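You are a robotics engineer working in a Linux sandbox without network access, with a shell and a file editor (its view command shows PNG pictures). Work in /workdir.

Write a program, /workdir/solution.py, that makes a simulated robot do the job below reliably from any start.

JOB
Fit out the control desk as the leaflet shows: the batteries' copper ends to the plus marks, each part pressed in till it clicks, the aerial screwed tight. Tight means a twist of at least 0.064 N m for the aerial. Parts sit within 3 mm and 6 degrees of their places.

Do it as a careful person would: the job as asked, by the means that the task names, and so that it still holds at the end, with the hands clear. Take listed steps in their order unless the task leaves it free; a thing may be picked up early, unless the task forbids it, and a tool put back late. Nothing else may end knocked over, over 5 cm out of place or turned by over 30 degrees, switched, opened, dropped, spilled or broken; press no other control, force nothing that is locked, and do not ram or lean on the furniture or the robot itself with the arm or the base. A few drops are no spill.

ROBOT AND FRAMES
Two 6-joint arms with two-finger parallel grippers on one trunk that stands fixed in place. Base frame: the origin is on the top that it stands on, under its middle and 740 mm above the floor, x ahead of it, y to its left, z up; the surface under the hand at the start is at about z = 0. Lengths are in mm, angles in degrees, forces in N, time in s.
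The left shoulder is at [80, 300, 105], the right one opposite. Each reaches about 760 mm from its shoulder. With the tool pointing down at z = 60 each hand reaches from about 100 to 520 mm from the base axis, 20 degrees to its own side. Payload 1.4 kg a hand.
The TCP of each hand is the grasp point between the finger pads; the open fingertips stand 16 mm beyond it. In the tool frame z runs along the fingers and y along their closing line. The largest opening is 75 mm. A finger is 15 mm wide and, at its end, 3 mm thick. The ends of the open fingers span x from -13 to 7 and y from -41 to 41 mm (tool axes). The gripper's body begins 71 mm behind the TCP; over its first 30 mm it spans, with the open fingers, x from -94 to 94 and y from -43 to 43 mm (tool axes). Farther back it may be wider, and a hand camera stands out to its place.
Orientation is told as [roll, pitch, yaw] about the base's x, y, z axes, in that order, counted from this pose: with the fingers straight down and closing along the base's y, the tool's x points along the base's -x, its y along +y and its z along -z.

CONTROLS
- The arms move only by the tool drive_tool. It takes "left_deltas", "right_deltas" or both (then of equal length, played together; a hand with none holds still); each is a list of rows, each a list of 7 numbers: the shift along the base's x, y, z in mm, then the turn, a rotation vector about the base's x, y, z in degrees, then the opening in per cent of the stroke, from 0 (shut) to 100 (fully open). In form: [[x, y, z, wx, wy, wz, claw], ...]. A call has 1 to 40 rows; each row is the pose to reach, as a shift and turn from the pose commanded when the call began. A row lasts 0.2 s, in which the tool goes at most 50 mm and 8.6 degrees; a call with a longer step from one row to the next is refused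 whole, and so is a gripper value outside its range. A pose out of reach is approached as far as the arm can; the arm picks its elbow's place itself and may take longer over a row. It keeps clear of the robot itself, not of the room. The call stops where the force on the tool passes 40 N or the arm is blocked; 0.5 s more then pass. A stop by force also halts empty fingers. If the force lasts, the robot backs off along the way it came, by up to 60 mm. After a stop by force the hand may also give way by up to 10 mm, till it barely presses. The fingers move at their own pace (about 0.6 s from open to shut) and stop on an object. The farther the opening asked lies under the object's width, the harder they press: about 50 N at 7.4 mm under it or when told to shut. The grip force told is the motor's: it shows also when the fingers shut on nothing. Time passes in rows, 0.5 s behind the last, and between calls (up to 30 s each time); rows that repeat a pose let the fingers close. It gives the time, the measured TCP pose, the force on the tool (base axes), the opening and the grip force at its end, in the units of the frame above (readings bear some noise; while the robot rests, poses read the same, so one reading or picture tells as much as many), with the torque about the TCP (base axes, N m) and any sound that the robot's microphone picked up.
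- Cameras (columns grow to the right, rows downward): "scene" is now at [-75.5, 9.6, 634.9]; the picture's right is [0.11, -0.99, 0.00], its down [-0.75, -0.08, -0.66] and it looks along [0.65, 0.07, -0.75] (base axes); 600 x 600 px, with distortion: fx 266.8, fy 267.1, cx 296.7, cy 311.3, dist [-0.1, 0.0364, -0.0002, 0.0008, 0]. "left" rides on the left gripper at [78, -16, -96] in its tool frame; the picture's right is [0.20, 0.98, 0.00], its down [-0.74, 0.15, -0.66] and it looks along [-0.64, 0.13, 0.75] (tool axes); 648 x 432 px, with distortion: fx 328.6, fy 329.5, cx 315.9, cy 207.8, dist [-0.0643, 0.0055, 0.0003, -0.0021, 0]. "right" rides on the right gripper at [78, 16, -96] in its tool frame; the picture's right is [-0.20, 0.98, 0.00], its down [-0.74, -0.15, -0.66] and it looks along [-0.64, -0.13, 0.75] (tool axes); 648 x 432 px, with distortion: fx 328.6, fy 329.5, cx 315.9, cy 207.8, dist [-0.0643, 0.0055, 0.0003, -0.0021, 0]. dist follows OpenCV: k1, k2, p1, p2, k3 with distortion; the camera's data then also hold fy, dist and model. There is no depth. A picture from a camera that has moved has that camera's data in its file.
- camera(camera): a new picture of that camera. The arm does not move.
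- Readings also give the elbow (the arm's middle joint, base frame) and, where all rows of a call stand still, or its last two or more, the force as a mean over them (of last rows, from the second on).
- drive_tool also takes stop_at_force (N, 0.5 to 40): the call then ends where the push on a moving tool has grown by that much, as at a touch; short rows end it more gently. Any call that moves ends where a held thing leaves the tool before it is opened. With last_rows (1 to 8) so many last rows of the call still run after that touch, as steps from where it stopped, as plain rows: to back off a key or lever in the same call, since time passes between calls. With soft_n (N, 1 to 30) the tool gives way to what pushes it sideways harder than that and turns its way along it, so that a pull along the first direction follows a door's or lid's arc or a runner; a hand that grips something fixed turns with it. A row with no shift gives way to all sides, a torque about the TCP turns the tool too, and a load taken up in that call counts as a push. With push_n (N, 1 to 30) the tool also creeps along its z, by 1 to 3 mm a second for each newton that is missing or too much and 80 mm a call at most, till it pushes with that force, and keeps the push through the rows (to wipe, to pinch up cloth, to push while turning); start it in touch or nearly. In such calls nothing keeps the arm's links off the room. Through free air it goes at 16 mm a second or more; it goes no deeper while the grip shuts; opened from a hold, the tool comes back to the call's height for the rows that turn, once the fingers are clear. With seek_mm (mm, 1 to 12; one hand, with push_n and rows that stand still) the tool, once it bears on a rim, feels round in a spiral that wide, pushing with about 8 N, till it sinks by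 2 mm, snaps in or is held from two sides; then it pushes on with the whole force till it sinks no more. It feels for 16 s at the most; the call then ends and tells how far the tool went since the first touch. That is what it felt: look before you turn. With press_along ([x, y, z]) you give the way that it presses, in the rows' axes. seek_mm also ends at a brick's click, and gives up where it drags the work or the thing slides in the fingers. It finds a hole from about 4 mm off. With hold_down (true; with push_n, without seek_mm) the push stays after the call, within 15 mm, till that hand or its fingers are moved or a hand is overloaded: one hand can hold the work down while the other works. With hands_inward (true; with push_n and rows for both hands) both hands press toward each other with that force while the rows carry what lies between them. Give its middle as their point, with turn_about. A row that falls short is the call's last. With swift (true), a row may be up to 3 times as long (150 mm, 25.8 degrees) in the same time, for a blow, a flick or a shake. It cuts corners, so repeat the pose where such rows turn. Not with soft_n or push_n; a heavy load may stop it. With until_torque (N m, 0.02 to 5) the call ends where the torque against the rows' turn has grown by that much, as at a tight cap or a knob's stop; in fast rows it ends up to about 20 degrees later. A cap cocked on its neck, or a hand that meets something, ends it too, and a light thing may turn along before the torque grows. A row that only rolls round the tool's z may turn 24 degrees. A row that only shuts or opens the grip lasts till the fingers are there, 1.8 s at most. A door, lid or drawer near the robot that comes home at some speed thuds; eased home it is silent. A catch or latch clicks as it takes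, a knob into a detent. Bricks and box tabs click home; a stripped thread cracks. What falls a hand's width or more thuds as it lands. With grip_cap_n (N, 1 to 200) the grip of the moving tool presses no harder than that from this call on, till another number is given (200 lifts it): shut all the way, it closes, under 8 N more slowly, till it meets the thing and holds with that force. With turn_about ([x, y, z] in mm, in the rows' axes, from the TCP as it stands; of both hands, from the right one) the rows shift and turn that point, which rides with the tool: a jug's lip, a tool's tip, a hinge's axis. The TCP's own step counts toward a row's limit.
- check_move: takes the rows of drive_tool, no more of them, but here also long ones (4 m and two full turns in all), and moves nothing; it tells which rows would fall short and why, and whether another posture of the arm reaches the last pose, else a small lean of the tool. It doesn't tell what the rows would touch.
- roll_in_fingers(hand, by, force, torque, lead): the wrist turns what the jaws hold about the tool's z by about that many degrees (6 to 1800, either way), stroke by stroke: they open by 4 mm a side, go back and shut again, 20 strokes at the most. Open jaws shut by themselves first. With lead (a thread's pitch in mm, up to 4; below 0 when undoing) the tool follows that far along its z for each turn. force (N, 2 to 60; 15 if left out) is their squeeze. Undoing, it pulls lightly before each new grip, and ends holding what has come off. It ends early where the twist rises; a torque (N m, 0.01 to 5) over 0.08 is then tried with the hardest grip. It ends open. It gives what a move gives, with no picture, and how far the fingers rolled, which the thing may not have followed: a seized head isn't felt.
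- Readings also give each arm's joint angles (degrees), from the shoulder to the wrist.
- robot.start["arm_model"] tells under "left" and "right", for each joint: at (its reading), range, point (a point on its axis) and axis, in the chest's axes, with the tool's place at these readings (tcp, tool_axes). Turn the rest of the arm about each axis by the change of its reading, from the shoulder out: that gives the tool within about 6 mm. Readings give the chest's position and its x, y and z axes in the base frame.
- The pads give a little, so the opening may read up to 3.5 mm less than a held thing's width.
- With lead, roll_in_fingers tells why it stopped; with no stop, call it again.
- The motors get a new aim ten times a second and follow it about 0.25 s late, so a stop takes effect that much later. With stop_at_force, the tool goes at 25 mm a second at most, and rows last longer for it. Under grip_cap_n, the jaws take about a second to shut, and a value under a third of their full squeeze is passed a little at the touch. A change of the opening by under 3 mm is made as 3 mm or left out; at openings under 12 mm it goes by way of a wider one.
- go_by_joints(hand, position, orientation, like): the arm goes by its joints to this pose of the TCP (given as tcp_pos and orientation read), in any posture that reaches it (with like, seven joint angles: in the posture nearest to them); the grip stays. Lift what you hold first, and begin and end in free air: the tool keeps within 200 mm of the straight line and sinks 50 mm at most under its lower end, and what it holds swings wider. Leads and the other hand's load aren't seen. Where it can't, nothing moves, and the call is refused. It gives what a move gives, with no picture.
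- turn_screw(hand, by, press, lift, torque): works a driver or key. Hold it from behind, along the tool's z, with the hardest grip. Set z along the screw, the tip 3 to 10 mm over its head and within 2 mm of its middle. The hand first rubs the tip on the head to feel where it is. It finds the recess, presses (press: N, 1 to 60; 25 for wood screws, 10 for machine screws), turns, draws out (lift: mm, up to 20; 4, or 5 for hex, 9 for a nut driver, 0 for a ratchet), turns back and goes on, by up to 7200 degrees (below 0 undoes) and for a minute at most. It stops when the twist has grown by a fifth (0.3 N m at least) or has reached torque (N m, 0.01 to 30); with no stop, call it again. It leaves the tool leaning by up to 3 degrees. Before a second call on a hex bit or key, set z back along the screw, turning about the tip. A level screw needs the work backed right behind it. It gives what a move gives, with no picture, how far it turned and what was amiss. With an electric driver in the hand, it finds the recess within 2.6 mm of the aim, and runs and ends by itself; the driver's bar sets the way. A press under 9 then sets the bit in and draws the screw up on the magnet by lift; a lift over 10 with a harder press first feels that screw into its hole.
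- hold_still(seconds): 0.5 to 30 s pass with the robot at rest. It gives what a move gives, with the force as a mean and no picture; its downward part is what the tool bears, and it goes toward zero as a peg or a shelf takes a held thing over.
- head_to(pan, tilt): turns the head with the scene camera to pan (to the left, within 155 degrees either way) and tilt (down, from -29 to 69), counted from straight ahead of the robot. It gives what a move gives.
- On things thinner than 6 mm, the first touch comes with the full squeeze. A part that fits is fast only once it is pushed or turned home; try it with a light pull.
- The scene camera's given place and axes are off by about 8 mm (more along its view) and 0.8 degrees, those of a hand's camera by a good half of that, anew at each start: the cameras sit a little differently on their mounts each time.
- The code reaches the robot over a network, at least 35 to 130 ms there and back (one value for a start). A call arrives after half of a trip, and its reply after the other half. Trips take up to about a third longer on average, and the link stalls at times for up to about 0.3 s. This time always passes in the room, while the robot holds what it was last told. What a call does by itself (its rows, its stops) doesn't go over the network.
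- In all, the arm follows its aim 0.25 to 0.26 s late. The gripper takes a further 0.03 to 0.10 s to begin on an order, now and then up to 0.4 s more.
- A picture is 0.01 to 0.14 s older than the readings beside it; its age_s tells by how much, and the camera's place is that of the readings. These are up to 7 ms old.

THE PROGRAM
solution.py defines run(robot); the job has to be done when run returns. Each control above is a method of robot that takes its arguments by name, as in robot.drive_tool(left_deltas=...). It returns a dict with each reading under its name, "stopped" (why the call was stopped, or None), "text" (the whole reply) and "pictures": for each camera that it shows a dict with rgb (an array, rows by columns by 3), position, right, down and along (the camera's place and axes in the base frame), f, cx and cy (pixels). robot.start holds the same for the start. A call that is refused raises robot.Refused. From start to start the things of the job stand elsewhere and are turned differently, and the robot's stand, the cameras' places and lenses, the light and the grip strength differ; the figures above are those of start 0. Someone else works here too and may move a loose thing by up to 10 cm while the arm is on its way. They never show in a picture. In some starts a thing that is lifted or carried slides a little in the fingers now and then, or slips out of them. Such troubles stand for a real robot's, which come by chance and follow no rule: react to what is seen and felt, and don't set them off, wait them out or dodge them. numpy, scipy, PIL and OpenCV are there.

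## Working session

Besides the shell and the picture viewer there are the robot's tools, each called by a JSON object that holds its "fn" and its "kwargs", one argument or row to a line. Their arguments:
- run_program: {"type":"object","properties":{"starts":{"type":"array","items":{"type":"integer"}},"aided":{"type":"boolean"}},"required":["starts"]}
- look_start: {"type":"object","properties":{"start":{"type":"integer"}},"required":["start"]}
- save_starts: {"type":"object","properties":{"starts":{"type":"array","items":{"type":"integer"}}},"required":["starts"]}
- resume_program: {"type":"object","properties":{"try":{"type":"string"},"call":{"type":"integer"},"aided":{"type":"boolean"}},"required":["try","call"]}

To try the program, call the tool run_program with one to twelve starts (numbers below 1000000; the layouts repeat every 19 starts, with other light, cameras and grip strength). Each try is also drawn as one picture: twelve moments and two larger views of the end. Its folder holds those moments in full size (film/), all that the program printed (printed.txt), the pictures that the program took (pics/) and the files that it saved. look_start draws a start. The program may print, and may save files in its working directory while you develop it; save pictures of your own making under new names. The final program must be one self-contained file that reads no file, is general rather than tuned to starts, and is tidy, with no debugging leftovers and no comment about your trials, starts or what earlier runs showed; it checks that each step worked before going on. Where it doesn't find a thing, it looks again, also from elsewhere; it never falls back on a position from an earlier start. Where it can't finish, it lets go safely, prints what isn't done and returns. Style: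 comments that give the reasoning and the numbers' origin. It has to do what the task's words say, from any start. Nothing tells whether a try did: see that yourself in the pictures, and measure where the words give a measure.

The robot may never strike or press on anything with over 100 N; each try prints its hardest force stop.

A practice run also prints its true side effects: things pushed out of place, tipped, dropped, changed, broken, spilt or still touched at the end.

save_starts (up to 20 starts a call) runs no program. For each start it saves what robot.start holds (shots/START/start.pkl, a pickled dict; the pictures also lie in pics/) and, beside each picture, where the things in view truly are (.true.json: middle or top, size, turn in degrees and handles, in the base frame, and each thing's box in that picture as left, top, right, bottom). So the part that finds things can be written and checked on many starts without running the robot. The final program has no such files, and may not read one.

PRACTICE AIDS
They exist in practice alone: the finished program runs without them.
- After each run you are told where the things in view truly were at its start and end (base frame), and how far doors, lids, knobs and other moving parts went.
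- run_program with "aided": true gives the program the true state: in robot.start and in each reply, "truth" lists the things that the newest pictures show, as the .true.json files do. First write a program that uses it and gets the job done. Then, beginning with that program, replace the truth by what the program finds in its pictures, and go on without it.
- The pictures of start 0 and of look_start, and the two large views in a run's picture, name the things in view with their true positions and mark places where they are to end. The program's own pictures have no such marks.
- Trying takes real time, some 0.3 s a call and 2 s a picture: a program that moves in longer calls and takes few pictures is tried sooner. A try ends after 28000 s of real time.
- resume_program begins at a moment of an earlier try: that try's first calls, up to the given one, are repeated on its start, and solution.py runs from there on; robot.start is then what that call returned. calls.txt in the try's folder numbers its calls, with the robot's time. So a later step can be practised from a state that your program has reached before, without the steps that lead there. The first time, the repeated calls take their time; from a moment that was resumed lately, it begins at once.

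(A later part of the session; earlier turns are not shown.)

{"fn": "run_program", "kwargs": {
  "starts": [76,77,78,79,80,81,82,83,84,85,86,87]
}}

```text
start 76: the program ran to its end; ended at 950 s after 677 calls; force stops 0; side effects: none; picture: runs/021_start76/film.png
truly, at the start (base frame, mm): control desk middle [324.0, 73.0, 35.0], turned -104.0 degrees; battery middle [202.0, 290.0, 16.0], turned -54.0 degrees; battery middle [256.0, 244.0, 16.0], turned 89.0 degrees; battery middle [302.0, 244.0, 16.0], turned -91.0 degrees; battery middle [453.0, 67.0, 16.0], turned -37.0 degrees; battery cover middle [401.0, -240.0, 20.0], turned 95.0 degrees; radio module middle [314.0, -232.0, 22.0], turned 74.0 degrees; trim knob middle [234.0, -121.0, 19.0], turned 106.0 degrees; arming plug middle [246.0, -191.0, 18.0], turned 28.0 degrees; joystick module middle [439.0, 241.0, 25.0], turned -14.0 degrees; joystick module middle [313.0, -109.0, 25.0], turned 133.0 degrees; aerial middle [352.0, 316.0, 55.0], turned -91.0 degrees; teal t-shirt middle [293.0, -461.0, 32.0], its own corners (two of the hem, then the upper outer ends) [[214.0, -465.0, 1.0], [286.0, -457.0, 1.0], [342.0, -559.0, 1.0], [238.0, -384.0, 1.0]], the middle of its top edge [377.0, -483.0, 5.0], 21% lying open; radio board middle [318.0, 38.0, 12.0], turned -91.0 degrees; duster middle [281.0, 564.0, 18.0], its own corners [[375.0, 616.0, 5.0], [372.0, 529.0, 10.0], [190.0, 557.0, 1.0], [243.0, 650.0, 1.0]], 25% lying open; control desk leaflet middle [602.0, 43.0, 133.0], turned -88.0 degrees
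truly, at the end (base frame, mm): control desk middle [324.0, 74.0, 35.0], turned -104.0 degrees; battery cover middle [306.0, 78.0, 52.0], turned 76.0 degrees; radio module middle [376.0, 94.0, 50.0], turned -104.0 degrees; trim knob middle [358.0, 30.0, 59.0], turned 16.0 degrees; arming plug middle [345.0, -23.0, 52.0], turned -138.0 degrees; joystick module middle [284.0, -9.0, 62.0], turned -13.0 degrees; joystick module middle [327.0, 164.0, 61.0], turned 166.0 degrees; aerial middle [388.0, 150.0, 96.0], turned 146.0 degrees; teal t-shirt middle [293.0, -461.0, 32.0], its own corners (two of the hem, then the upper outer ends) [[214.0, -465.0, 1.0], [286.0, -457.0, 1.0], [342.0, -559.0, 1.0], [238.0, -384.0, 1.0]], the middle of its top edge [377.0, -483.0, 5.0], 21% lying open; duster middle [281.0, 564.0, 18.0], its own corners [[375.0, 616.0, 5.0], [372.0, 529.0, 10.0], [190.0, 557.0, 1.0], [243.0, 650.0, 1.0]], 25% lying open
joystick module: the joystick module can't be fitted as it lies in the fingers
joystick module: the joystick module isn't as it was last seen
The desk is fitted out.
t 950.1 cpu 159 pics 126

start 77: the program ran to its end; ended at 935 s after 689 calls; force stops 0; side effects: none; picture: runs/021_start77/film.png
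truly, at the start (base frame, mm): control desk middle [262.0, 67.0, 35.0], turned 87.0 degrees; battery middle [172.0, 333.0, 16.0], turned -93.0 degrees; battery middle [205.0, 245.0, 16.0], turned 90.0 degrees; battery middle [387.0, 251.0, 16.0], turned 15.0 degrees; battery middle [406.0, 134.0, 16.0], turned -66.0 degrees; battery cover middle [417.0, -248.0, 20.0], turned 169.0 degrees; radio module middle [242.0, -221.0, 26.0], turned -75.0 degrees; trim knob middle [162.0, -164.0, 19.0], turned 93.0 degrees; arming plug middle [162.0, -210.0, 28.0], turned -90.0 degrees; joystick module middle [384.0, 18.0, 25.0], turned 129.0 degrees; joystick module middle [235.0, -145.0, 37.0], turned -102.0 degrees; aerial middle [300.0, 318.0, 55.0], turned -90.0 degrees; teal t-shirt middle [243.0, -461.0, 32.0], its own corners (two of the hem, then the upper outer ends) [[164.0, -465.0, 1.0], [236.0, -457.0, 1.0], [292.0, -559.0, 1.0], [188.0, -384.0, 1.0]], the middle of its top edge [327.0, -483.0, 5.0], 21% lying open; control desk leaflet middle [554.0, 44.0, 133.0], turned -91.0 degrees; radio board middle [270.0, 40.0, 12.0], turned -90.0 degrees; duster middle [231.0, 564.0, 18.0], its own corners [[325.0, 616.0, 5.0], [322.0, 529.0, 10.0], [140.0, 557.0, 1.0], [193.0, 650.0, 1.0]], 25% lying open
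truly, at the end (base frame, mm): control desk middle [262.0, 67.0, 35.0], turned 87.0 degrees; battery cover middle [280.0, 66.0, 52.0], turned -92.0 degrees; radio module middle [214.0, 37.0, 50.0], turned 88.0 degrees; trim knob middle [220.0, 103.0, 59.0], turned 157.0 degrees; arming plug middle [222.0, 157.0, 52.0], turned -158.0 degrees; joystick module middle [284.0, 156.0, 62.0], turned 177.0 degrees; joystick module middle [276.0, -23.0, 61.0], turned -93.0 degrees; aerial middle [214.0, -21.0, 96.0], turned 103.0 degrees; teal t-shirt middle [243.0, -461.0, 32.0], its own corners (two of the hem, then the upper outer ends) [[164.0, -465.0, 1.0], [236.0, -457.0, 1.0], [292.0, -559.0, 1.0], [188.0, -384.0, 1.0]], the middle of its top edge [327.0, -483.0, 5.0], 21% lying open; duster middle [231.0, 564.0, 18.0], its own corners [[325.0, 616.0, 5.0], [322.0, 529.0, 10.0], [140.0, 557.0, 1.0], [193.0, 650.0, 1.0]], 25% lying open
battery: the arm can't get that close to itself
battery: the arm can't get that close to itself
battery: the arm can't get that close to itself
arming plug: the arming plug can't be fitted as it lies in the fingers
The desk is fitted out.
t 935.4 cpu 155 pics 124

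start 78: the program ran to its end; ended at 459 s after 243 calls; force stops 0; side effects: none; picture: runs/021_start78/film.png
truly, at the start (base frame, mm): control desk middle [306.0, 102.0, 35.0], turned -19.0 degrees; battery middle [255.0, 295.0, 16.0], turned 90.0 degrees; battery middle [301.0, 295.0, 16.0], turned -90.0 degrees; battery middle [365.0, 270.0, 16.0], turned 45.0 degrees; battery cover middle [397.0, -219.0, 20.0], turned 179.0 degrees; radio module middle [292.0, -171.0, 26.0], turned -75.0 degrees; trim knob middle [222.0, -95.0, 19.0], turned -147.0 degrees; arming plug middle [244.0, -143.0, 18.0], turned 94.0 degrees; joystick module middle [450.0, 298.0, 25.0], turned -30.0 degrees; joystick module middle [314.0, -87.0, 25.0], turned 150.0 degrees; aerial middle [350.0, 368.0, 55.0], turned -90.0 degrees; teal t-shirt middle [293.0, -411.0, 32.0], its own corners (two of the hem, then the upper outer ends) [[214.0, -415.0, 1.0], [286.0, -407.0, 1.0], [342.0, -509.0, 1.0], [238.0, -334.0, 1.0]], the middle of its top edge [377.0, -433.0, 5.0], 21% lying open; radio board middle [320.0, 90.0, 12.0], turned -90.0 degrees; control desk leaflet middle [592.0, 63.0, 133.0], turned -91.0 degrees; duster middle [281.0, 614.0, 18.0], its own corners [[375.0, 666.0, 5.0], [372.0, 579.0, 10.0], [190.0, 607.0, 1.0], [243.0, 700.0, 1.0]], 25% lying open
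truly, at the end (base frame, mm): control desk middle [306.0, 102.0, 35.0], turned -18.0 degrees; battery middle [138.0, 364.0, 7.0], turned 96.0 degrees; battery middle [279.0, 110.0, 32.0], turned -19.0 degrees; battery middle [332.0, 92.0, 32.0], turned -19.0 degrees; battery middle [268.0, 78.0, 32.0], turned -19.0 degrees; battery cover middle [397.0, -219.0, 20.0], turned 179.0 degrees; radio module middle [292.0, -171.0, 26.0], turned -75.0 degrees; trim knob middle [222.0, -95.0, 19.0], turned -147.0 degrees; arming plug middle [243.0, -142.0, 18.0], turned 139.0 degrees; joystick module middle [450.0, 298.0, 25.0], turned -30.0 degrees; joystick module middle [314.0, -87.0, 25.0], turned 150.0 degrees; aerial middle [350.0, 368.0, 55.0], turned -90.0 degrees; teal t-shirt middle [293.0, -411.0, 32.0], its own corners (two of the hem, then the upper outer ends) [[214.0, -415.0, 1.0], [286.0, -407.0, 1.0], [342.0, -509.0, 1.0], [238.0, -334.0, 1.0]], the middle of its top edge [377.0, -433.0, 5.0], 21% lying open; duster middle [281.0, 614.0, 18.0], its own corners [[375.0, 666.0, 5.0], [372.0, 579.0, 10.0], [190.0, 607.0, 1.0], [243.0, 700.0, 1.0]], 25% lying open
battery: the battery isn't as it was last seen
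battery: no battery is found that can be taken
battery: no battery is found that can be taken
battery: the arm can't get that close to itself
battery: the arm can't get that close to itself
battery: the arm can't get that close to itself
battery: the arm can't get that close to itself
battery: the arm can't get that close to itself
battery: the arm can't get that close to itself
battery: the arm can't get that close to itself
battery: the arm can't get that close to itself
battery: the arm can't get that close to itself
battery: no battery is found that can be taken
battery: the arm can't get that close to itself
battery: the arm can't get that close to itself
battery: the arm can't get that close to itself
battery: the arm can't get that close to itself
battery: the arm can't get that close to itself
battery: the arm can't get that close to itself
battery: the arm can't get that close to itself
battery: the arm can't get that close to itself
battery: the arm can't get that close to itself
battery: the arm can't get that close to itself
battery: the arm can't get that close to itself
battery: the arm fell short of a pose
battery: the arm can't get that close to itself
battery: the arm can't get that close to itself
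battery: the arm can't get that close to itself
battery: the arm can't get that close to itself
battery: the arm can't get that close to itself
battery: the arm can't get that close to itself
battery: the arm can't get that close to itself
battery: the arm can't get that close to itself
battery: the arm can't get that close to itself
battery: the arm can't get that close to itself
battery: the arm can't get that close to itself
battery: the arm can't get that close to itself
battery: the arm can't get that close to itself
battery: the arm can't get that close to itself
battery: the arm can't get that close to itself
battery: the arm can't get that close to itself
battery: no battery is found that can be taken
battery: the arm can't get that close to itself
battery: the arm can't get that close to itself
battery: the arm can't get that close to itself
battery: the arm can't get that close to itself
battery: the arm can't get that close to itself
battery: the arm can't get that close to itself
battery: the arm can't get that close to itself
Not fitted: battery, battery cover, radio module, trim knob, arming plug, joystick module, joystick module, aerial
t 459.2 cpu 178 pics 59

start 79: the program ran to its end; ended at 885 s after 666 calls; force stops 0; side effects: none; picture: runs/021_start79/film.png
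truly, at the start (base frame, mm): control desk middle [259.0, -52.0, 35.0], turned 17.0 degrees; battery middle [123.0, 172.0, 16.0], turned 41.0 degrees; battery middle [190.0, 145.0, 16.0], turned 34.0 degrees; battery middle [309.0, 145.0, 16.0], turned 179.0 degrees; battery middle [385.0, 110.0, 16.0], turned -43.0 degrees; battery cover middle [345.0, -232.0, 20.0], turned -87.0 degrees; radio module middle [263.0, -272.0, 22.0], turned -4.0 degrees; trim knob middle [165.0, -194.0, 19.0], turned 101.0 degrees; arming plug middle [162.0, -260.0, 28.0], turned -90.0 degrees; joystick module middle [387.0, 183.0, 25.0], turned 99.0 degrees; joystick module middle [226.0, -196.0, 25.0], turned 33.0 degrees; aerial middle [300.0, 268.0, 55.0], turned -90.0 degrees; control desk leaflet middle [536.0, 50.0, 133.0], turned -89.0 degrees; teal t-shirt middle [243.0, -511.0, 32.0], its own corners (two of the hem, then the upper outer ends) [[164.0, -515.0, 1.0], [236.0, -507.0, 1.0], [292.0, -609.0, 1.0], [188.0, -434.0, 1.0]], the middle of its top edge [327.0, -533.0, 5.0], 21% lying open; duster middle [231.0, 514.0, 18.0], its own corners [[325.0, 566.0, 5.0], [322.0, 479.0, 10.0], [140.0, 507.0, 1.0], [193.0, 600.0, 1.0]], 25% lying open; radio board middle [270.0, -10.0, 12.0], turned -90.0 degrees
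truly, at the end (base frame, mm): control desk middle [259.0, -52.0, 35.0], turned 17.0 degrees; battery cover middle [264.0, -69.0, 52.0], turned -164.0 degrees; radio module middle [215.0, -17.0, 50.0], turned 17.0 degrees; trim knob middle [279.0, 0.0, 59.0], turned 63.0 degrees; arming plug middle [331.0, 16.0, 52.0], turned -130.0 degrees; joystick module middle [179.0, -94.0, 61.0], turned 106.0 degrees; joystick module middle [349.0, -43.0, 61.0], turned -164.0 degrees; aerial middle [160.0, -35.0, 96.0], turned -56.0 degrees; teal t-shirt middle [243.0, -511.0, 32.0], its own corners (two of the hem, then the upper outer ends) [[164.0, -515.0, 1.0], [236.0, -507.0, 1.0], [292.0, -609.0, 1.0], [188.0, -434.0, 1.0]], the middle of its top edge [327.0, -533.0, 5.0], 21% lying open; duster middle [231.0, 514.0, 18.0], its own corners [[325.0, 566.0, 5.0], [322.0, 479.0, 10.0], [140.0, 507.0, 1.0], [193.0, 600.0, 1.0]], 25% lying open
battery: the arm can't get that close to itself
joystick module: the arm can't get that close to itself
The desk is fitted out.
t 884.8 cpu 147 pics 123

start 80: the program ran to its end; ended at 827 s after 590 calls; force stops 0; side effects: none; picture: runs/021_start80/film.png
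truly, at the start (base frame, mm): control desk middle [318.0, -34.0, 35.0], turned -100.0 degrees; battery middle [104.0, 148.0, 7.0], turned -78.0 degrees; battery middle [272.0, 308.0, 7.0], turned 154.0 degrees; battery middle [277.0, 149.0, 16.0], turned -76.0 degrees; battery middle [347.0, 145.0, 16.0], turned -90.0 degrees; battery cover middle [394.0, -378.0, 19.0], turned 82.0 degrees; radio module middle [257.0, -271.0, 22.0], turned -73.0 degrees; trim knob middle [308.0, -311.0, 19.0], turned -164.0 degrees; arming plug middle [212.0, -310.0, 28.0], turned -90.0 degrees; joystick module middle [415.0, 135.0, 37.0], turned -82.0 degrees; joystick module middle [308.0, -229.0, 25.0], turned 104.0 degrees; aerial middle [350.0, 218.0, 55.0], turned -90.0 degrees; duster middle [281.0, 464.0, 18.0], its own corners [[375.0, 516.0, 5.0], [372.0, 429.0, 10.0], [190.0, 457.0, 1.0], [243.0, 550.0, 1.0]], 25% lying open; radio board middle [320.0, -60.0, 12.0], turned -90.0 degrees; teal t-shirt middle [293.0, -561.0, 32.0], its own corners (two of the hem, then the upper outer ends) [[214.0, -565.0, 1.0], [286.0, -557.0, 1.0], [342.0, -659.0, 1.0], [238.0, -484.0, 1.0]], the middle of its top edge [377.0, -583.0, 5.0], 21% lying open; control desk leaflet middle [597.0, -45.0, 133.0], turned -92.0 degrees
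truly, at the end (base frame, mm): control desk middle [318.0, -34.0, 35.0], turned -100.0 degrees; battery cover middle [300.0, -31.0, 52.0], turned -100.0 degrees; radio module middle [369.0, -10.0, 51.0], turned -100.0 degrees; trim knob middle [355.0, -75.0, 59.0], turned -19.0 degrees; arming plug middle [346.0, -128.0, 52.0], turned -114.0 degrees; joystick module middle [316.0, 57.0, 61.0], turned -101.0 degrees; joystick module middle [284.0, -118.0, 61.0], turned -10.0 degrees; aerial middle [377.0, 47.0, 96.0], turned 152.0 degrees; duster middle [281.0, 464.0, 18.0], its own corners [[375.0, 516.0, 5.0], [372.0, 429.0, 10.0], [190.0, 457.0, 1.0], [243.0, 550.0, 1.0]], 25% lying open; teal t-shirt middle [293.0, -561.0, 32.0], its own corners (two of the hem, then the upper outer ends) [[214.0, -565.0, 1.0], [286.0, -557.0, 1.0], [342.0, -659.0, 1.0], [238.0, -484.0, 1.0]], the middle of its top edge [377.0, -583.0, 5.0], 21% lying open
battery: the battery isn't as it was last seen
battery: the arm can't get that close to itself
The desk is fitted out.
t 827.0 cpu 136 pics 111

start 81: the program ran to its end; ended at 1139 s after 838 calls; force stops 2, the hardest at 40 N; side effects: none; picture: runs/021_start81/film.png
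truly, at the start (base frame, mm): control desk middle [208.0, -41.0, 35.0], turned -33.0 degrees; battery middle [128.0, 152.0, 16.0], turned 28.0 degrees; battery middle [191.0, 239.0, 16.0], turned 116.0 degrees; battery middle [378.0, 77.0, 16.0], turned -101.0 degrees; battery middle [309.0, 148.0, 16.0], turned 43.0 degrees; battery cover middle [345.0, -282.0, 20.0], turned -87.0 degrees; radio module middle [242.0, -321.0, 26.0], turned -75.0 degrees; trim knob middle [162.0, -230.0, 19.0], turned -90.0 degrees; arming plug middle [171.0, -342.0, 18.0], turned 124.0 degrees; joystick module middle [399.0, -26.0, 25.0], turned -110.0 degrees; joystick module middle [396.0, -107.0, 25.0], turned 124.0 degrees; aerial middle [300.0, 218.0, 55.0], turned -90.0 degrees; duster middle [231.0, 464.0, 18.0], its own corners [[325.0, 516.0, 5.0], [322.0, 429.0, 10.0], [140.0, 457.0, 1.0], [193.0, 550.0, 1.0]], 25% lying open; radio board middle [270.0, -60.0, 12.0], turned -90.0 degrees; teal t-shirt middle [243.0, -561.0, 32.0], its own corners (two of the hem, then the upper outer ends) [[164.0, -565.0, 1.0], [236.0, -557.0, 1.0], [292.0, -659.0, 1.0], [188.0, -484.0, 1.0]], the middle of its top edge [327.0, -583.0, 5.0], 21% lying open; control desk leaflet middle [552.0, 5.0, 133.0], turned -91.0 degrees
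truly, at the end (base frame, mm): control desk middle [208.0, -41.0, 35.0], turned -33.0 degrees; battery cover middle [198.0, -56.0, 52.0], turned -33.0 degrees; radio module middle [206.0, 15.0, 50.0], turned -34.0 degrees; trim knob middle [260.0, -23.0, 59.0], turned -39.0 degrees; arming plug middle [305.0, -53.0, 52.0], turned -3.0 degrees; joystick module middle [272.0, -105.0, 61.0], turned 57.0 degrees; joystick module middle [123.0, -8.0, 61.0], turned -124.0 degrees; aerial middle [157.0, 45.0, 96.0], turned -145.0 degrees; duster middle [231.0, 464.0, 18.0], its own corners [[325.0, 516.0, 5.0], [322.0, 429.0, 10.0], [140.0, 457.0, 1.0], [193.0, 550.0, 1.0]], 25% lying open; teal t-shirt middle [243.0, -561.0, 32.0], its own corners (two of the hem, then the upper outer ends) [[164.0, -565.0, 1.0], [236.0, -557.0, 1.0], [292.0, -659.0, 1.0], [188.0, -484.0, 1.0]], the middle of its top edge [327.0, -583.0, 5.0], 21% lying open
battery: the arm can't get that close to itself
battery: the arm can't get that close to itself
battery: the arm can't get that close to itself
battery: the arm can't get that close to itself
arming plug: the arming plug doesn't click
arming plug: the arming plug isn't in its seat
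arming plug: the arming plug sticks in its socket
arming plug: the arm can't get that close to itself
The desk is fitted out.
t 1139.3 cpu 205 pics 150

start 82: the program ran to its end; ended at 833 s after 589 calls; force stops 1, the hardest at 40 N; side effects: none; picture: runs/021_start82/film.png
truly, at the start (base frame, mm): control desk middle [330.0, -10.0, 35.0], turned -90.0 degrees; battery middle [145.0, 159.0, 7.0], turned 59.0 degrees; battery middle [255.0, 195.0, 16.0], turned 90.0 degrees; battery middle [459.0, 60.0, 16.0], turned 58.0 degrees; battery middle [462.0, 189.0, 16.0], turned 99.0 degrees; battery cover middle [395.0, -232.0, 20.0], turned -87.0 degrees; radio module middle [292.0, -271.0, 26.0], turned -75.0 degrees; trim knob middle [212.0, -180.0, 19.0], turned -90.0 degrees; arming plug middle [220.0, -289.0, 18.0], turned -127.0 degrees; joystick module middle [367.0, 197.0, 25.0], turned 7.0 degrees; joystick module middle [285.0, -195.0, 37.0], turned -102.0 degrees; aerial middle [350.0, 268.0, 55.0], turned -90.0 degrees; teal t-shirt middle [293.0, -511.0, 32.0], its own corners (two of the hem, then the upper outer ends) [[214.0, -515.0, 1.0], [286.0, -507.0, 1.0], [342.0, -609.0, 1.0], [238.0, -434.0, 1.0]], the middle of its top edge [377.0, -533.0, 5.0], 21% lying open; duster middle [281.0, 514.0, 18.0], its own corners [[375.0, 566.0, 5.0], [372.0, 479.0, 10.0], [190.0, 507.0, 1.0], [243.0, 600.0, 1.0]], 25% lying open; control desk leaflet middle [605.0, -68.0, 133.0], turned -89.0 degrees; radio board middle [320.0, -10.0, 12.0], turned -90.0 degrees
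truly, at the end (base frame, mm): control desk middle [330.0, -10.0, 35.0], turned -90.0 degrees; battery cover middle [312.0, -10.0, 52.0], turned -90.0 degrees; radio module middle [376.0, 22.0, 50.0], turned -90.0 degrees; trim knob middle [374.0, -44.0, 59.0], turned -103.0 degrees; arming plug middle [374.0, -98.0, 52.0], turned -48.0 degrees; joystick module middle [312.0, -100.0, 62.0], turned -180.0 degrees; joystick module middle [311.0, 78.0, 62.0], turned 0.0 degrees; aerial middle [374.0, 80.0, 96.0], turned 133.0 degrees; teal t-shirt middle [293.0, -511.0, 32.0], its own corners (two of the hem, then the upper outer ends) [[214.0, -515.0, 1.0], [286.0, -507.0, 1.0], [342.0, -609.0, 1.0], [238.0, -434.0, 1.0]], the middle of its top edge [377.0, -533.0, 5.0], 21% lying open; duster middle [281.0, 514.0, 18.0], its own corners [[375.0, 566.0, 5.0], [372.0, 479.0, 10.0], [190.0, 507.0, 1.0], [243.0, 600.0, 1.0]], 25% lying open
battery: the arm fell short of a pose
battery cover: the battery cover isn't as it was last seen
The desk is fitted out.
t 832.6 cpu 145 pics 108

start 83: the program ran to its end; ended at 955 s after 673 calls; force stops 0; side effects: none; picture: runs/021_start83/film.png
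truly, at the start (base frame, mm): control desk middle [320.0, 13.0, 35.0], turned 28.0 degrees; battery middle [199.0, 327.0, 16.0], turned 101.0 degrees; battery middle [255.0, 245.0, 16.0], turned 90.0 degrees; battery middle [315.0, 161.0, 16.0], turned -178.0 degrees; battery middle [404.0, 236.0, 16.0], turned -111.0 degrees; battery cover middle [430.0, -266.0, 20.0], turned 179.0 degrees; radio module middle [249.0, -221.0, 22.0], turned 80.0 degrees; trim knob middle [212.0, -130.0, 19.0], turned -90.0 degrees; arming plug middle [257.0, -129.0, 18.0], turned 79.0 degrees; joystick module middle [416.0, 174.0, 25.0], turned 129.0 degrees; joystick module middle [318.0, -140.0, 25.0], turned -29.0 degrees; aerial middle [350.0, 318.0, 55.0], turned -90.0 degrees; teal t-shirt middle [293.0, -461.0, 32.0], its own corners (two of the hem, then the upper outer ends) [[214.0, -465.0, 1.0], [286.0, -457.0, 1.0], [342.0, -559.0, 1.0], [238.0, -384.0, 1.0]], the middle of its top edge [377.0, -483.0, 5.0], 21% lying open; radio board middle [320.0, 40.0, 12.0], turned -90.0 degrees; duster middle [281.0, 564.0, 18.0], its own corners [[375.0, 616.0, 5.0], [372.0, 529.0, 10.0], [190.0, 557.0, 1.0], [243.0, 650.0, 1.0]], 25% lying open; control desk leaflet middle [599.0, 15.0, 133.0], turned -90.0 degrees
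truly, at the end (base frame, mm): control desk middle [320.0, 13.0, 35.0], turned 28.0 degrees; battery cover middle [328.0, -2.0, 52.0], turned -152.0 degrees; radio module middle [270.0, 39.0, 50.0], turned 27.0 degrees; trim knob middle [329.0, 68.0, 59.0], turned -120.0 degrees; arming plug middle [376.0, 94.0, 52.0], turned 164.0 degrees; joystick module middle [250.0, -44.0, 61.0], turned 118.0 degrees; joystick module middle [407.0, 40.0, 62.0], turned -151.0 degrees; aerial middle [220.0, 10.0, 96.0], turned -59.0 degrees; teal t-shirt middle [293.0, -461.0, 32.0], its own corners (two of the hem, then the upper outer ends) [[214.0, -465.0, 1.0], [286.0, -457.0, 1.0], [342.0, -559.0, 1.0], [238.0, -384.0, 1.0]], the middle of its top edge [377.0, -483.0, 5.0], 21% lying open; duster middle [281.0, 564.0, 18.0], its own corners [[375.0, 616.0, 5.0], [372.0, 529.0, 10.0], [190.0, 557.0, 1.0], [243.0, 650.0, 1.0]], 25% lying open
radio module: the radio module isn't as it was last seen
radio module: the arm fell short of a pose
radio module: the arm can't get that close to itself
radio module: the arm can't get that close to itself
The desk is fitted out.
t 955.4 cpu 171 pics 126

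start 84: the program ran to its end; ended at 783 s after 561 calls; force stops 0; side effects: none; picture: runs/021_start84/film.png
truly, at the start (base frame, mm): control desk middle [296.0, 1.0, 35.0], turned 8.0 degrees; battery middle [125.0, 175.0, 7.0], turned -50.0 degrees; battery middle [249.0, 333.0, 16.0], turned 136.0 degrees; battery middle [467.0, 215.0, 16.0], turned 74.0 degrees; battery middle [362.0, 179.0, 16.0], turned -4.0 degrees; battery cover middle [426.0, -253.0, 20.0], turned 173.0 degrees; radio module middle [260.0, -222.0, 22.0], turned 154.0 degrees; trim knob middle [212.0, -130.0, 19.0], turned -90.0 degrees; arming plug middle [212.0, -210.0, 28.0], turned -90.0 degrees; joystick module middle [427.0, 127.0, 25.0], turned 172.0 degrees; joystick module middle [285.0, -145.0, 37.0], turned -102.0 degrees; aerial middle [350.0, 318.0, 55.0], turned -90.0 degrees; teal t-shirt middle [293.0, -461.0, 32.0], its own corners (two of the hem, then the upper outer ends) [[214.0, -465.0, 1.0], [286.0, -457.0, 1.0], [342.0, -559.0, 1.0], [238.0, -384.0, 1.0]], the middle of its top edge [377.0, -483.0, 5.0], 21% lying open; radio board middle [320.0, 40.0, 12.0], turned -90.0 degrees; control desk leaflet middle [608.0, 82.0, 133.0], turned -92.0 degrees; duster middle [281.0, 564.0, 18.0], its own corners [[375.0, 616.0, 5.0], [372.0, 529.0, 10.0], [190.0, 557.0, 1.0], [243.0, 650.0, 1.0]], 25% lying open
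truly, at the end (base frame, mm): control desk middle [296.0, 2.0, 35.0], turned 8.0 degrees; battery cover middle [298.0, -16.0, 52.0], turned -172.0 degrees; radio module middle [258.0, 43.0, 50.0], turned 7.0 degrees; trim knob middle [323.0, 50.0, 59.0], turned 6.0 degrees; arming plug middle [377.0, 57.0, 52.0], turned -35.0 degrees; joystick module middle [385.0, -5.0, 62.0], turned -173.0 degrees; joystick module middle [210.0, -28.0, 61.0], turned -83.0 degrees; aerial middle [201.0, 33.0, 96.0], turned -147.0 degrees; teal t-shirt middle [293.0, -461.0, 32.0], its own corners (two of the hem, then the upper outer ends) [[214.0, -465.0, 1.0], [286.0, -457.0, 1.0], [342.0, -559.0, 1.0], [238.0, -384.0, 1.0]], the middle of its top edge [377.0, -483.0, 5.0], 21% lying open; duster middle [281.0, 564.0, 18.0], its own corners [[375.0, 616.0, 5.0], [372.0, 529.0, 10.0], [190.0, 557.0, 1.0], [243.0, 650.0, 1.0]], 25% lying open
The desk is fitted out.
t 782.9 cpu 133 pics 107

start 85: the program ran to its end; ended at 1124 s after 757 calls; force stops 0; side effects: none; picture: runs/021_start85/film.png
truly, at the start (base frame, mm): control desk middle [261.0, 36.0, 35.0], turned -110.0 degrees; battery middle [161.0, 321.0, 14.0], turned -179.0 degrees; battery middle [255.0, 245.0, 16.0], turned 90.0 degrees; battery middle [433.0, -7.0, 16.0], turned 88.0 degrees; battery middle [312.0, 240.0, 16.0], turned -12.0 degrees; battery cover middle [421.0, -210.0, 20.0], turned -88.0 degrees; radio module middle [290.0, -237.0, 22.0], turned -120.0 degrees; trim knob middle [212.0, -130.0, 19.0], turned -90.0 degrees; arming plug middle [207.0, -166.0, 18.0], turned 84.0 degrees; joystick module middle [401.0, 205.0, 25.0], turned -148.0 degrees; joystick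 module middle [269.0, -134.0, 25.0], turned 122.0 degrees; aerial middle [350.0, 318.0, 55.0], turned -90.0 degrees; teal t-shirt middle [293.0, -461.0, 32.0], its own corners (two of the hem, then the upper outer ends) [[214.0, -465.0, 1.0], [286.0, -457.0, 1.0], [342.0, -559.0, 1.0], [238.0, -384.0, 1.0]], the middle of its top edge [377.0, -483.0, 5.0], 21% lying open; radio board middle [320.0, 40.0, 12.0], turned -90.0 degrees; control desk leaflet middle [600.0, 77.0, 133.0], turned -92.0 degrees; duster middle [281.0, 564.0, 18.0], its own corners [[375.0, 616.0, 5.0], [372.0, 529.0, 10.0], [190.0, 557.0, 1.0], [243.0, 650.0, 1.0]], 25% lying open
truly, at the end (base frame, mm): control desk middle [259.0, 36.0, 35.0], turned -111.0 degrees; battery cover middle [242.0, 43.0, 52.0], turned -111.0 degrees; radio module middle [313.0, 49.0, 50.0], turned -111.0 degrees; trim knob middle [288.0, -12.0, 59.0], turned -174.0 degrees; arming plug middle [268.0, -62.0, 52.0], turned -85.0 degrees; joystick module middle [274.0, 126.0, 61.0], turned -22.0 degrees; joystick module middle [210.0, -40.0, 61.0], turned -111.0 degrees; aerial middle [333.0, 104.0, 96.0], turned -28.0 degrees; teal t-shirt middle [293.0, -461.0, 32.0], its own corners (two of the hem, then the upper outer ends) [[214.0, -465.0, 1.0], [286.0, -457.0, 1.0], [342.0, -559.0, 1.0], [238.0, -384.0, 1.0]], the middle of its top edge [377.0, -483.0, 5.0], 21% lying open; duster middle [281.0, 564.0, 18.0], its own corners [[375.0, 616.0, 5.0], [372.0, 529.0, 10.0], [190.0, 557.0, 1.0], [243.0, 650.0, 1.0]], 25% lying open
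battery: the arm can't get that close to itself
battery: no battery is found that can be taken
battery: the arm can't get that close to itself
battery: the arm can't get that close to itself
battery: the arm can't get that close to itself
battery: the arm can't get that close to itself
battery: the arm can't get that close to itself
battery: the arm can't get that close to itself
battery: the arm can't get that close to itself
battery: no battery is found that can be taken
battery: the arm can't get that close to itself
battery: the arm can't get that close to itself
battery: the arm can't get that close to itself
arming plug: the arming plug sticks in its socket
The desk is fitted out.
t 1124.1 cpu 249 pics 136

start 86: the program ran to its end; ended at 1366 s after 994 calls; force stops 0; side effects: none; picture: runs/021_start86/film.png
truly, at the start (base frame, mm): control desk middle [330.0, 40.0, 35.0], turned -90.0 degrees; battery middle [205.0, 317.0, 16.0], turned -150.0 degrees; battery middle [255.0, 245.0, 16.0], turned 90.0 degrees; battery middle [446.0, 81.0, 16.0], turned 48.0 degrees; battery middle [410.0, 256.0, 16.0], turned -42.0 degrees; battery cover middle [416.0, -245.0, 20.0], turned -101.0 degrees; radio module middle [278.0, -239.0, 22.0], turned -122.0 degrees; trim knob middle [212.0, -130.0, 19.0], turned -90.0 degrees; arming plug middle [234.0, -191.0, 18.0], turned 49.0 degrees; joystick module middle [438.0, 154.0, 25.0], turned 140.0 degrees; joystick module middle [450.0, 21.0, 25.0], turned -82.0 degrees; aerial middle [350.0, 318.0, 55.0], turned -90.0 degrees; teal t-shirt middle [293.0, -461.0, 32.0], its own corners (two of the hem, then the upper outer ends) [[214.0, -465.0, 1.0], [286.0, -457.0, 1.0], [342.0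, -559.0, 1.0], [238.0, -384.0, 1.0]], the middle of its top edge [377.0, -483.0, 5.0], 21% lying open; radio board middle [320.0, 40.0, 12.0], turned -90.0 degrees; duster middle [281.0, 564.0, 18.0], its own corners [[375.0, 616.0, 5.0], [372.0, 529.0, 10.0], [190.0, 557.0, 1.0], [243.0, 650.0, 1.0]], 25% lying open; control desk leaflet middle [598.0, 54.0, 133.0], turned -88.0 degrees
truly, at the end (base frame, mm): control desk middle [330.0, 40.0, 35.0], turned -90.0 degrees; battery cover middle [312.0, 40.0, 52.0], turned -90.0 degrees; radio module middle [376.0, 72.0, 50.0], turned -90.0 degrees; trim knob middle [374.0, 6.0, 59.0], turned -133.0 degrees; arming plug middle [374.0, -48.0, 52.0], turned -120.0 degrees; joystick module middle [312.0, -49.0, 61.0], turned 1.0 degrees; joystick module middle [311.0, 129.0, 61.0], turned -90.0 degrees; aerial middle [373.0, 130.0, 96.0], turned 135.0 degrees; teal t-shirt middle [293.0, -461.0, 32.0], its own corners (two of the hem, then the upper outer ends) [[214.0, -465.0, 1.0], [286.0, -457.0, 1.0], [342.0, -559.0, 1.0], [238.0, -384.0, 1.0]], the middle of its top edge [377.0, -483.0, 5.0], 21% lying open; duster middle [281.0, 564.0, 18.0], its own corners [[375.0, 616.0, 5.0], [372.0, 529.0, 10.0], [190.0, 557.0, 1.0], [243.0, 650.0, 1.0]], 25% lying open
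battery: the battery isn't as it was last seen
arming plug: the arming plug doesn't go into its socket
arming plug: the arming plug doesn't go into its socket
arming plug: the arming plug doesn't go into its socket
The desk is fitted out.
t 1366.1 cpu 248 pics 179

start 87: the program ran to its end; ended at 881 s after 606 calls; force stops 0; side effects: none; picture: runs/021_start87/film.png
truly, at the start (base frame, mm): control desk middle [266.0, 74.0, 35.0], turned 3.0 degrees; battery middle [184.0, 303.0, 16.0], turned 163.0 degrees; battery middle [255.0, 386.0, 16.0], turned 165.0 degrees; battery middle [301.0, 345.0, 16.0], turned -90.0 degrees; battery middle [347.0, 345.0, 16.0], turned -90.0 degrees; battery cover middle [395.0, -82.0, 20.0], turned -87.0 degrees; radio module middle [292.0, -121.0, 26.0], turned -75.0 degrees; trim knob middle [208.0, -49.0, 19.0], turned 85.0 degrees; arming plug middle [240.0, -103.0, 18.0], turned 4.0 degrees; joystick module middle [451.0, 173.0, 25.0], turned 81.0 degrees; joystick module middle [304.0, 286.0, 25.0], turned 122.0 degrees; aerial middle [350.0, 418.0, 55.0], turned -90.0 degrees; teal t-shirt middle [293.0, -361.0, 32.0], its own corners (two of the hem, then the upper outer ends) [[214.0, -365.0, 1.0], [286.0, -357.0, 1.0], [342.0, -459.0, 1.0], [238.0, -284.0, 1.0]], the middle of its top edge [377.0, -383.0, 5.0], 21% lying open; control desk leaflet middle [603.0, 251.0, 133.0], turned -90.0 degrees; radio board middle [320.0, 140.0, 12.0], turned -90.0 degrees; duster middle [281.0, 664.0, 18.0], its own corners [[375.0, 716.0, 5.0], [372.0, 629.0, 10.0], [190.0, 657.0, 1.0], [243.0, 750.0, 1.0]], 25% lying open
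truly, at the end (base frame, mm): control desk middle [266.0, 75.0, 35.0], turned 2.0 degrees; battery cover middle [266.0, 57.0, 52.0], turned -178.0 degrees; radio module middle [232.0, 119.0, 50.0], turned 3.0 degrees; trim knob middle [298.0, 120.0, 59.0], turned 83.0 degrees; arming plug middle [352.0, 122.0, 52.0], turned 54.0 degrees; joystick module middle [355.0, 60.0, 62.0], turned 93.0 degrees; joystick module middle [178.0, 53.0, 61.0], turned 92.0 degrees; aerial middle [174.0, 115.0, 96.0], turned -170.0 degrees; teal t-shirt middle [293.0, -361.0, 32.0], its own corners (two of the hem, then the upper outer ends) [[214.0, -365.0, 1.0], [286.0, -357.0, 1.0], [342.0, -459.0, 1.0], [238.0, -284.0, 1.0]], the middle of its top edge [377.0, -383.0, 5.0], 21% lying open
battery: the arm can't get that close to itself
battery: the arm can't get that close to itself
battery: the arm can't get that close to itself
battery: the arm can't get that close to itself
battery: the arm can't get that close to itself
battery: the arm can't get that close to itself
radio module: the radio module isn't as it was last seen
The desk is fitted out.
t 880.7 cpu 160 pics 113
```

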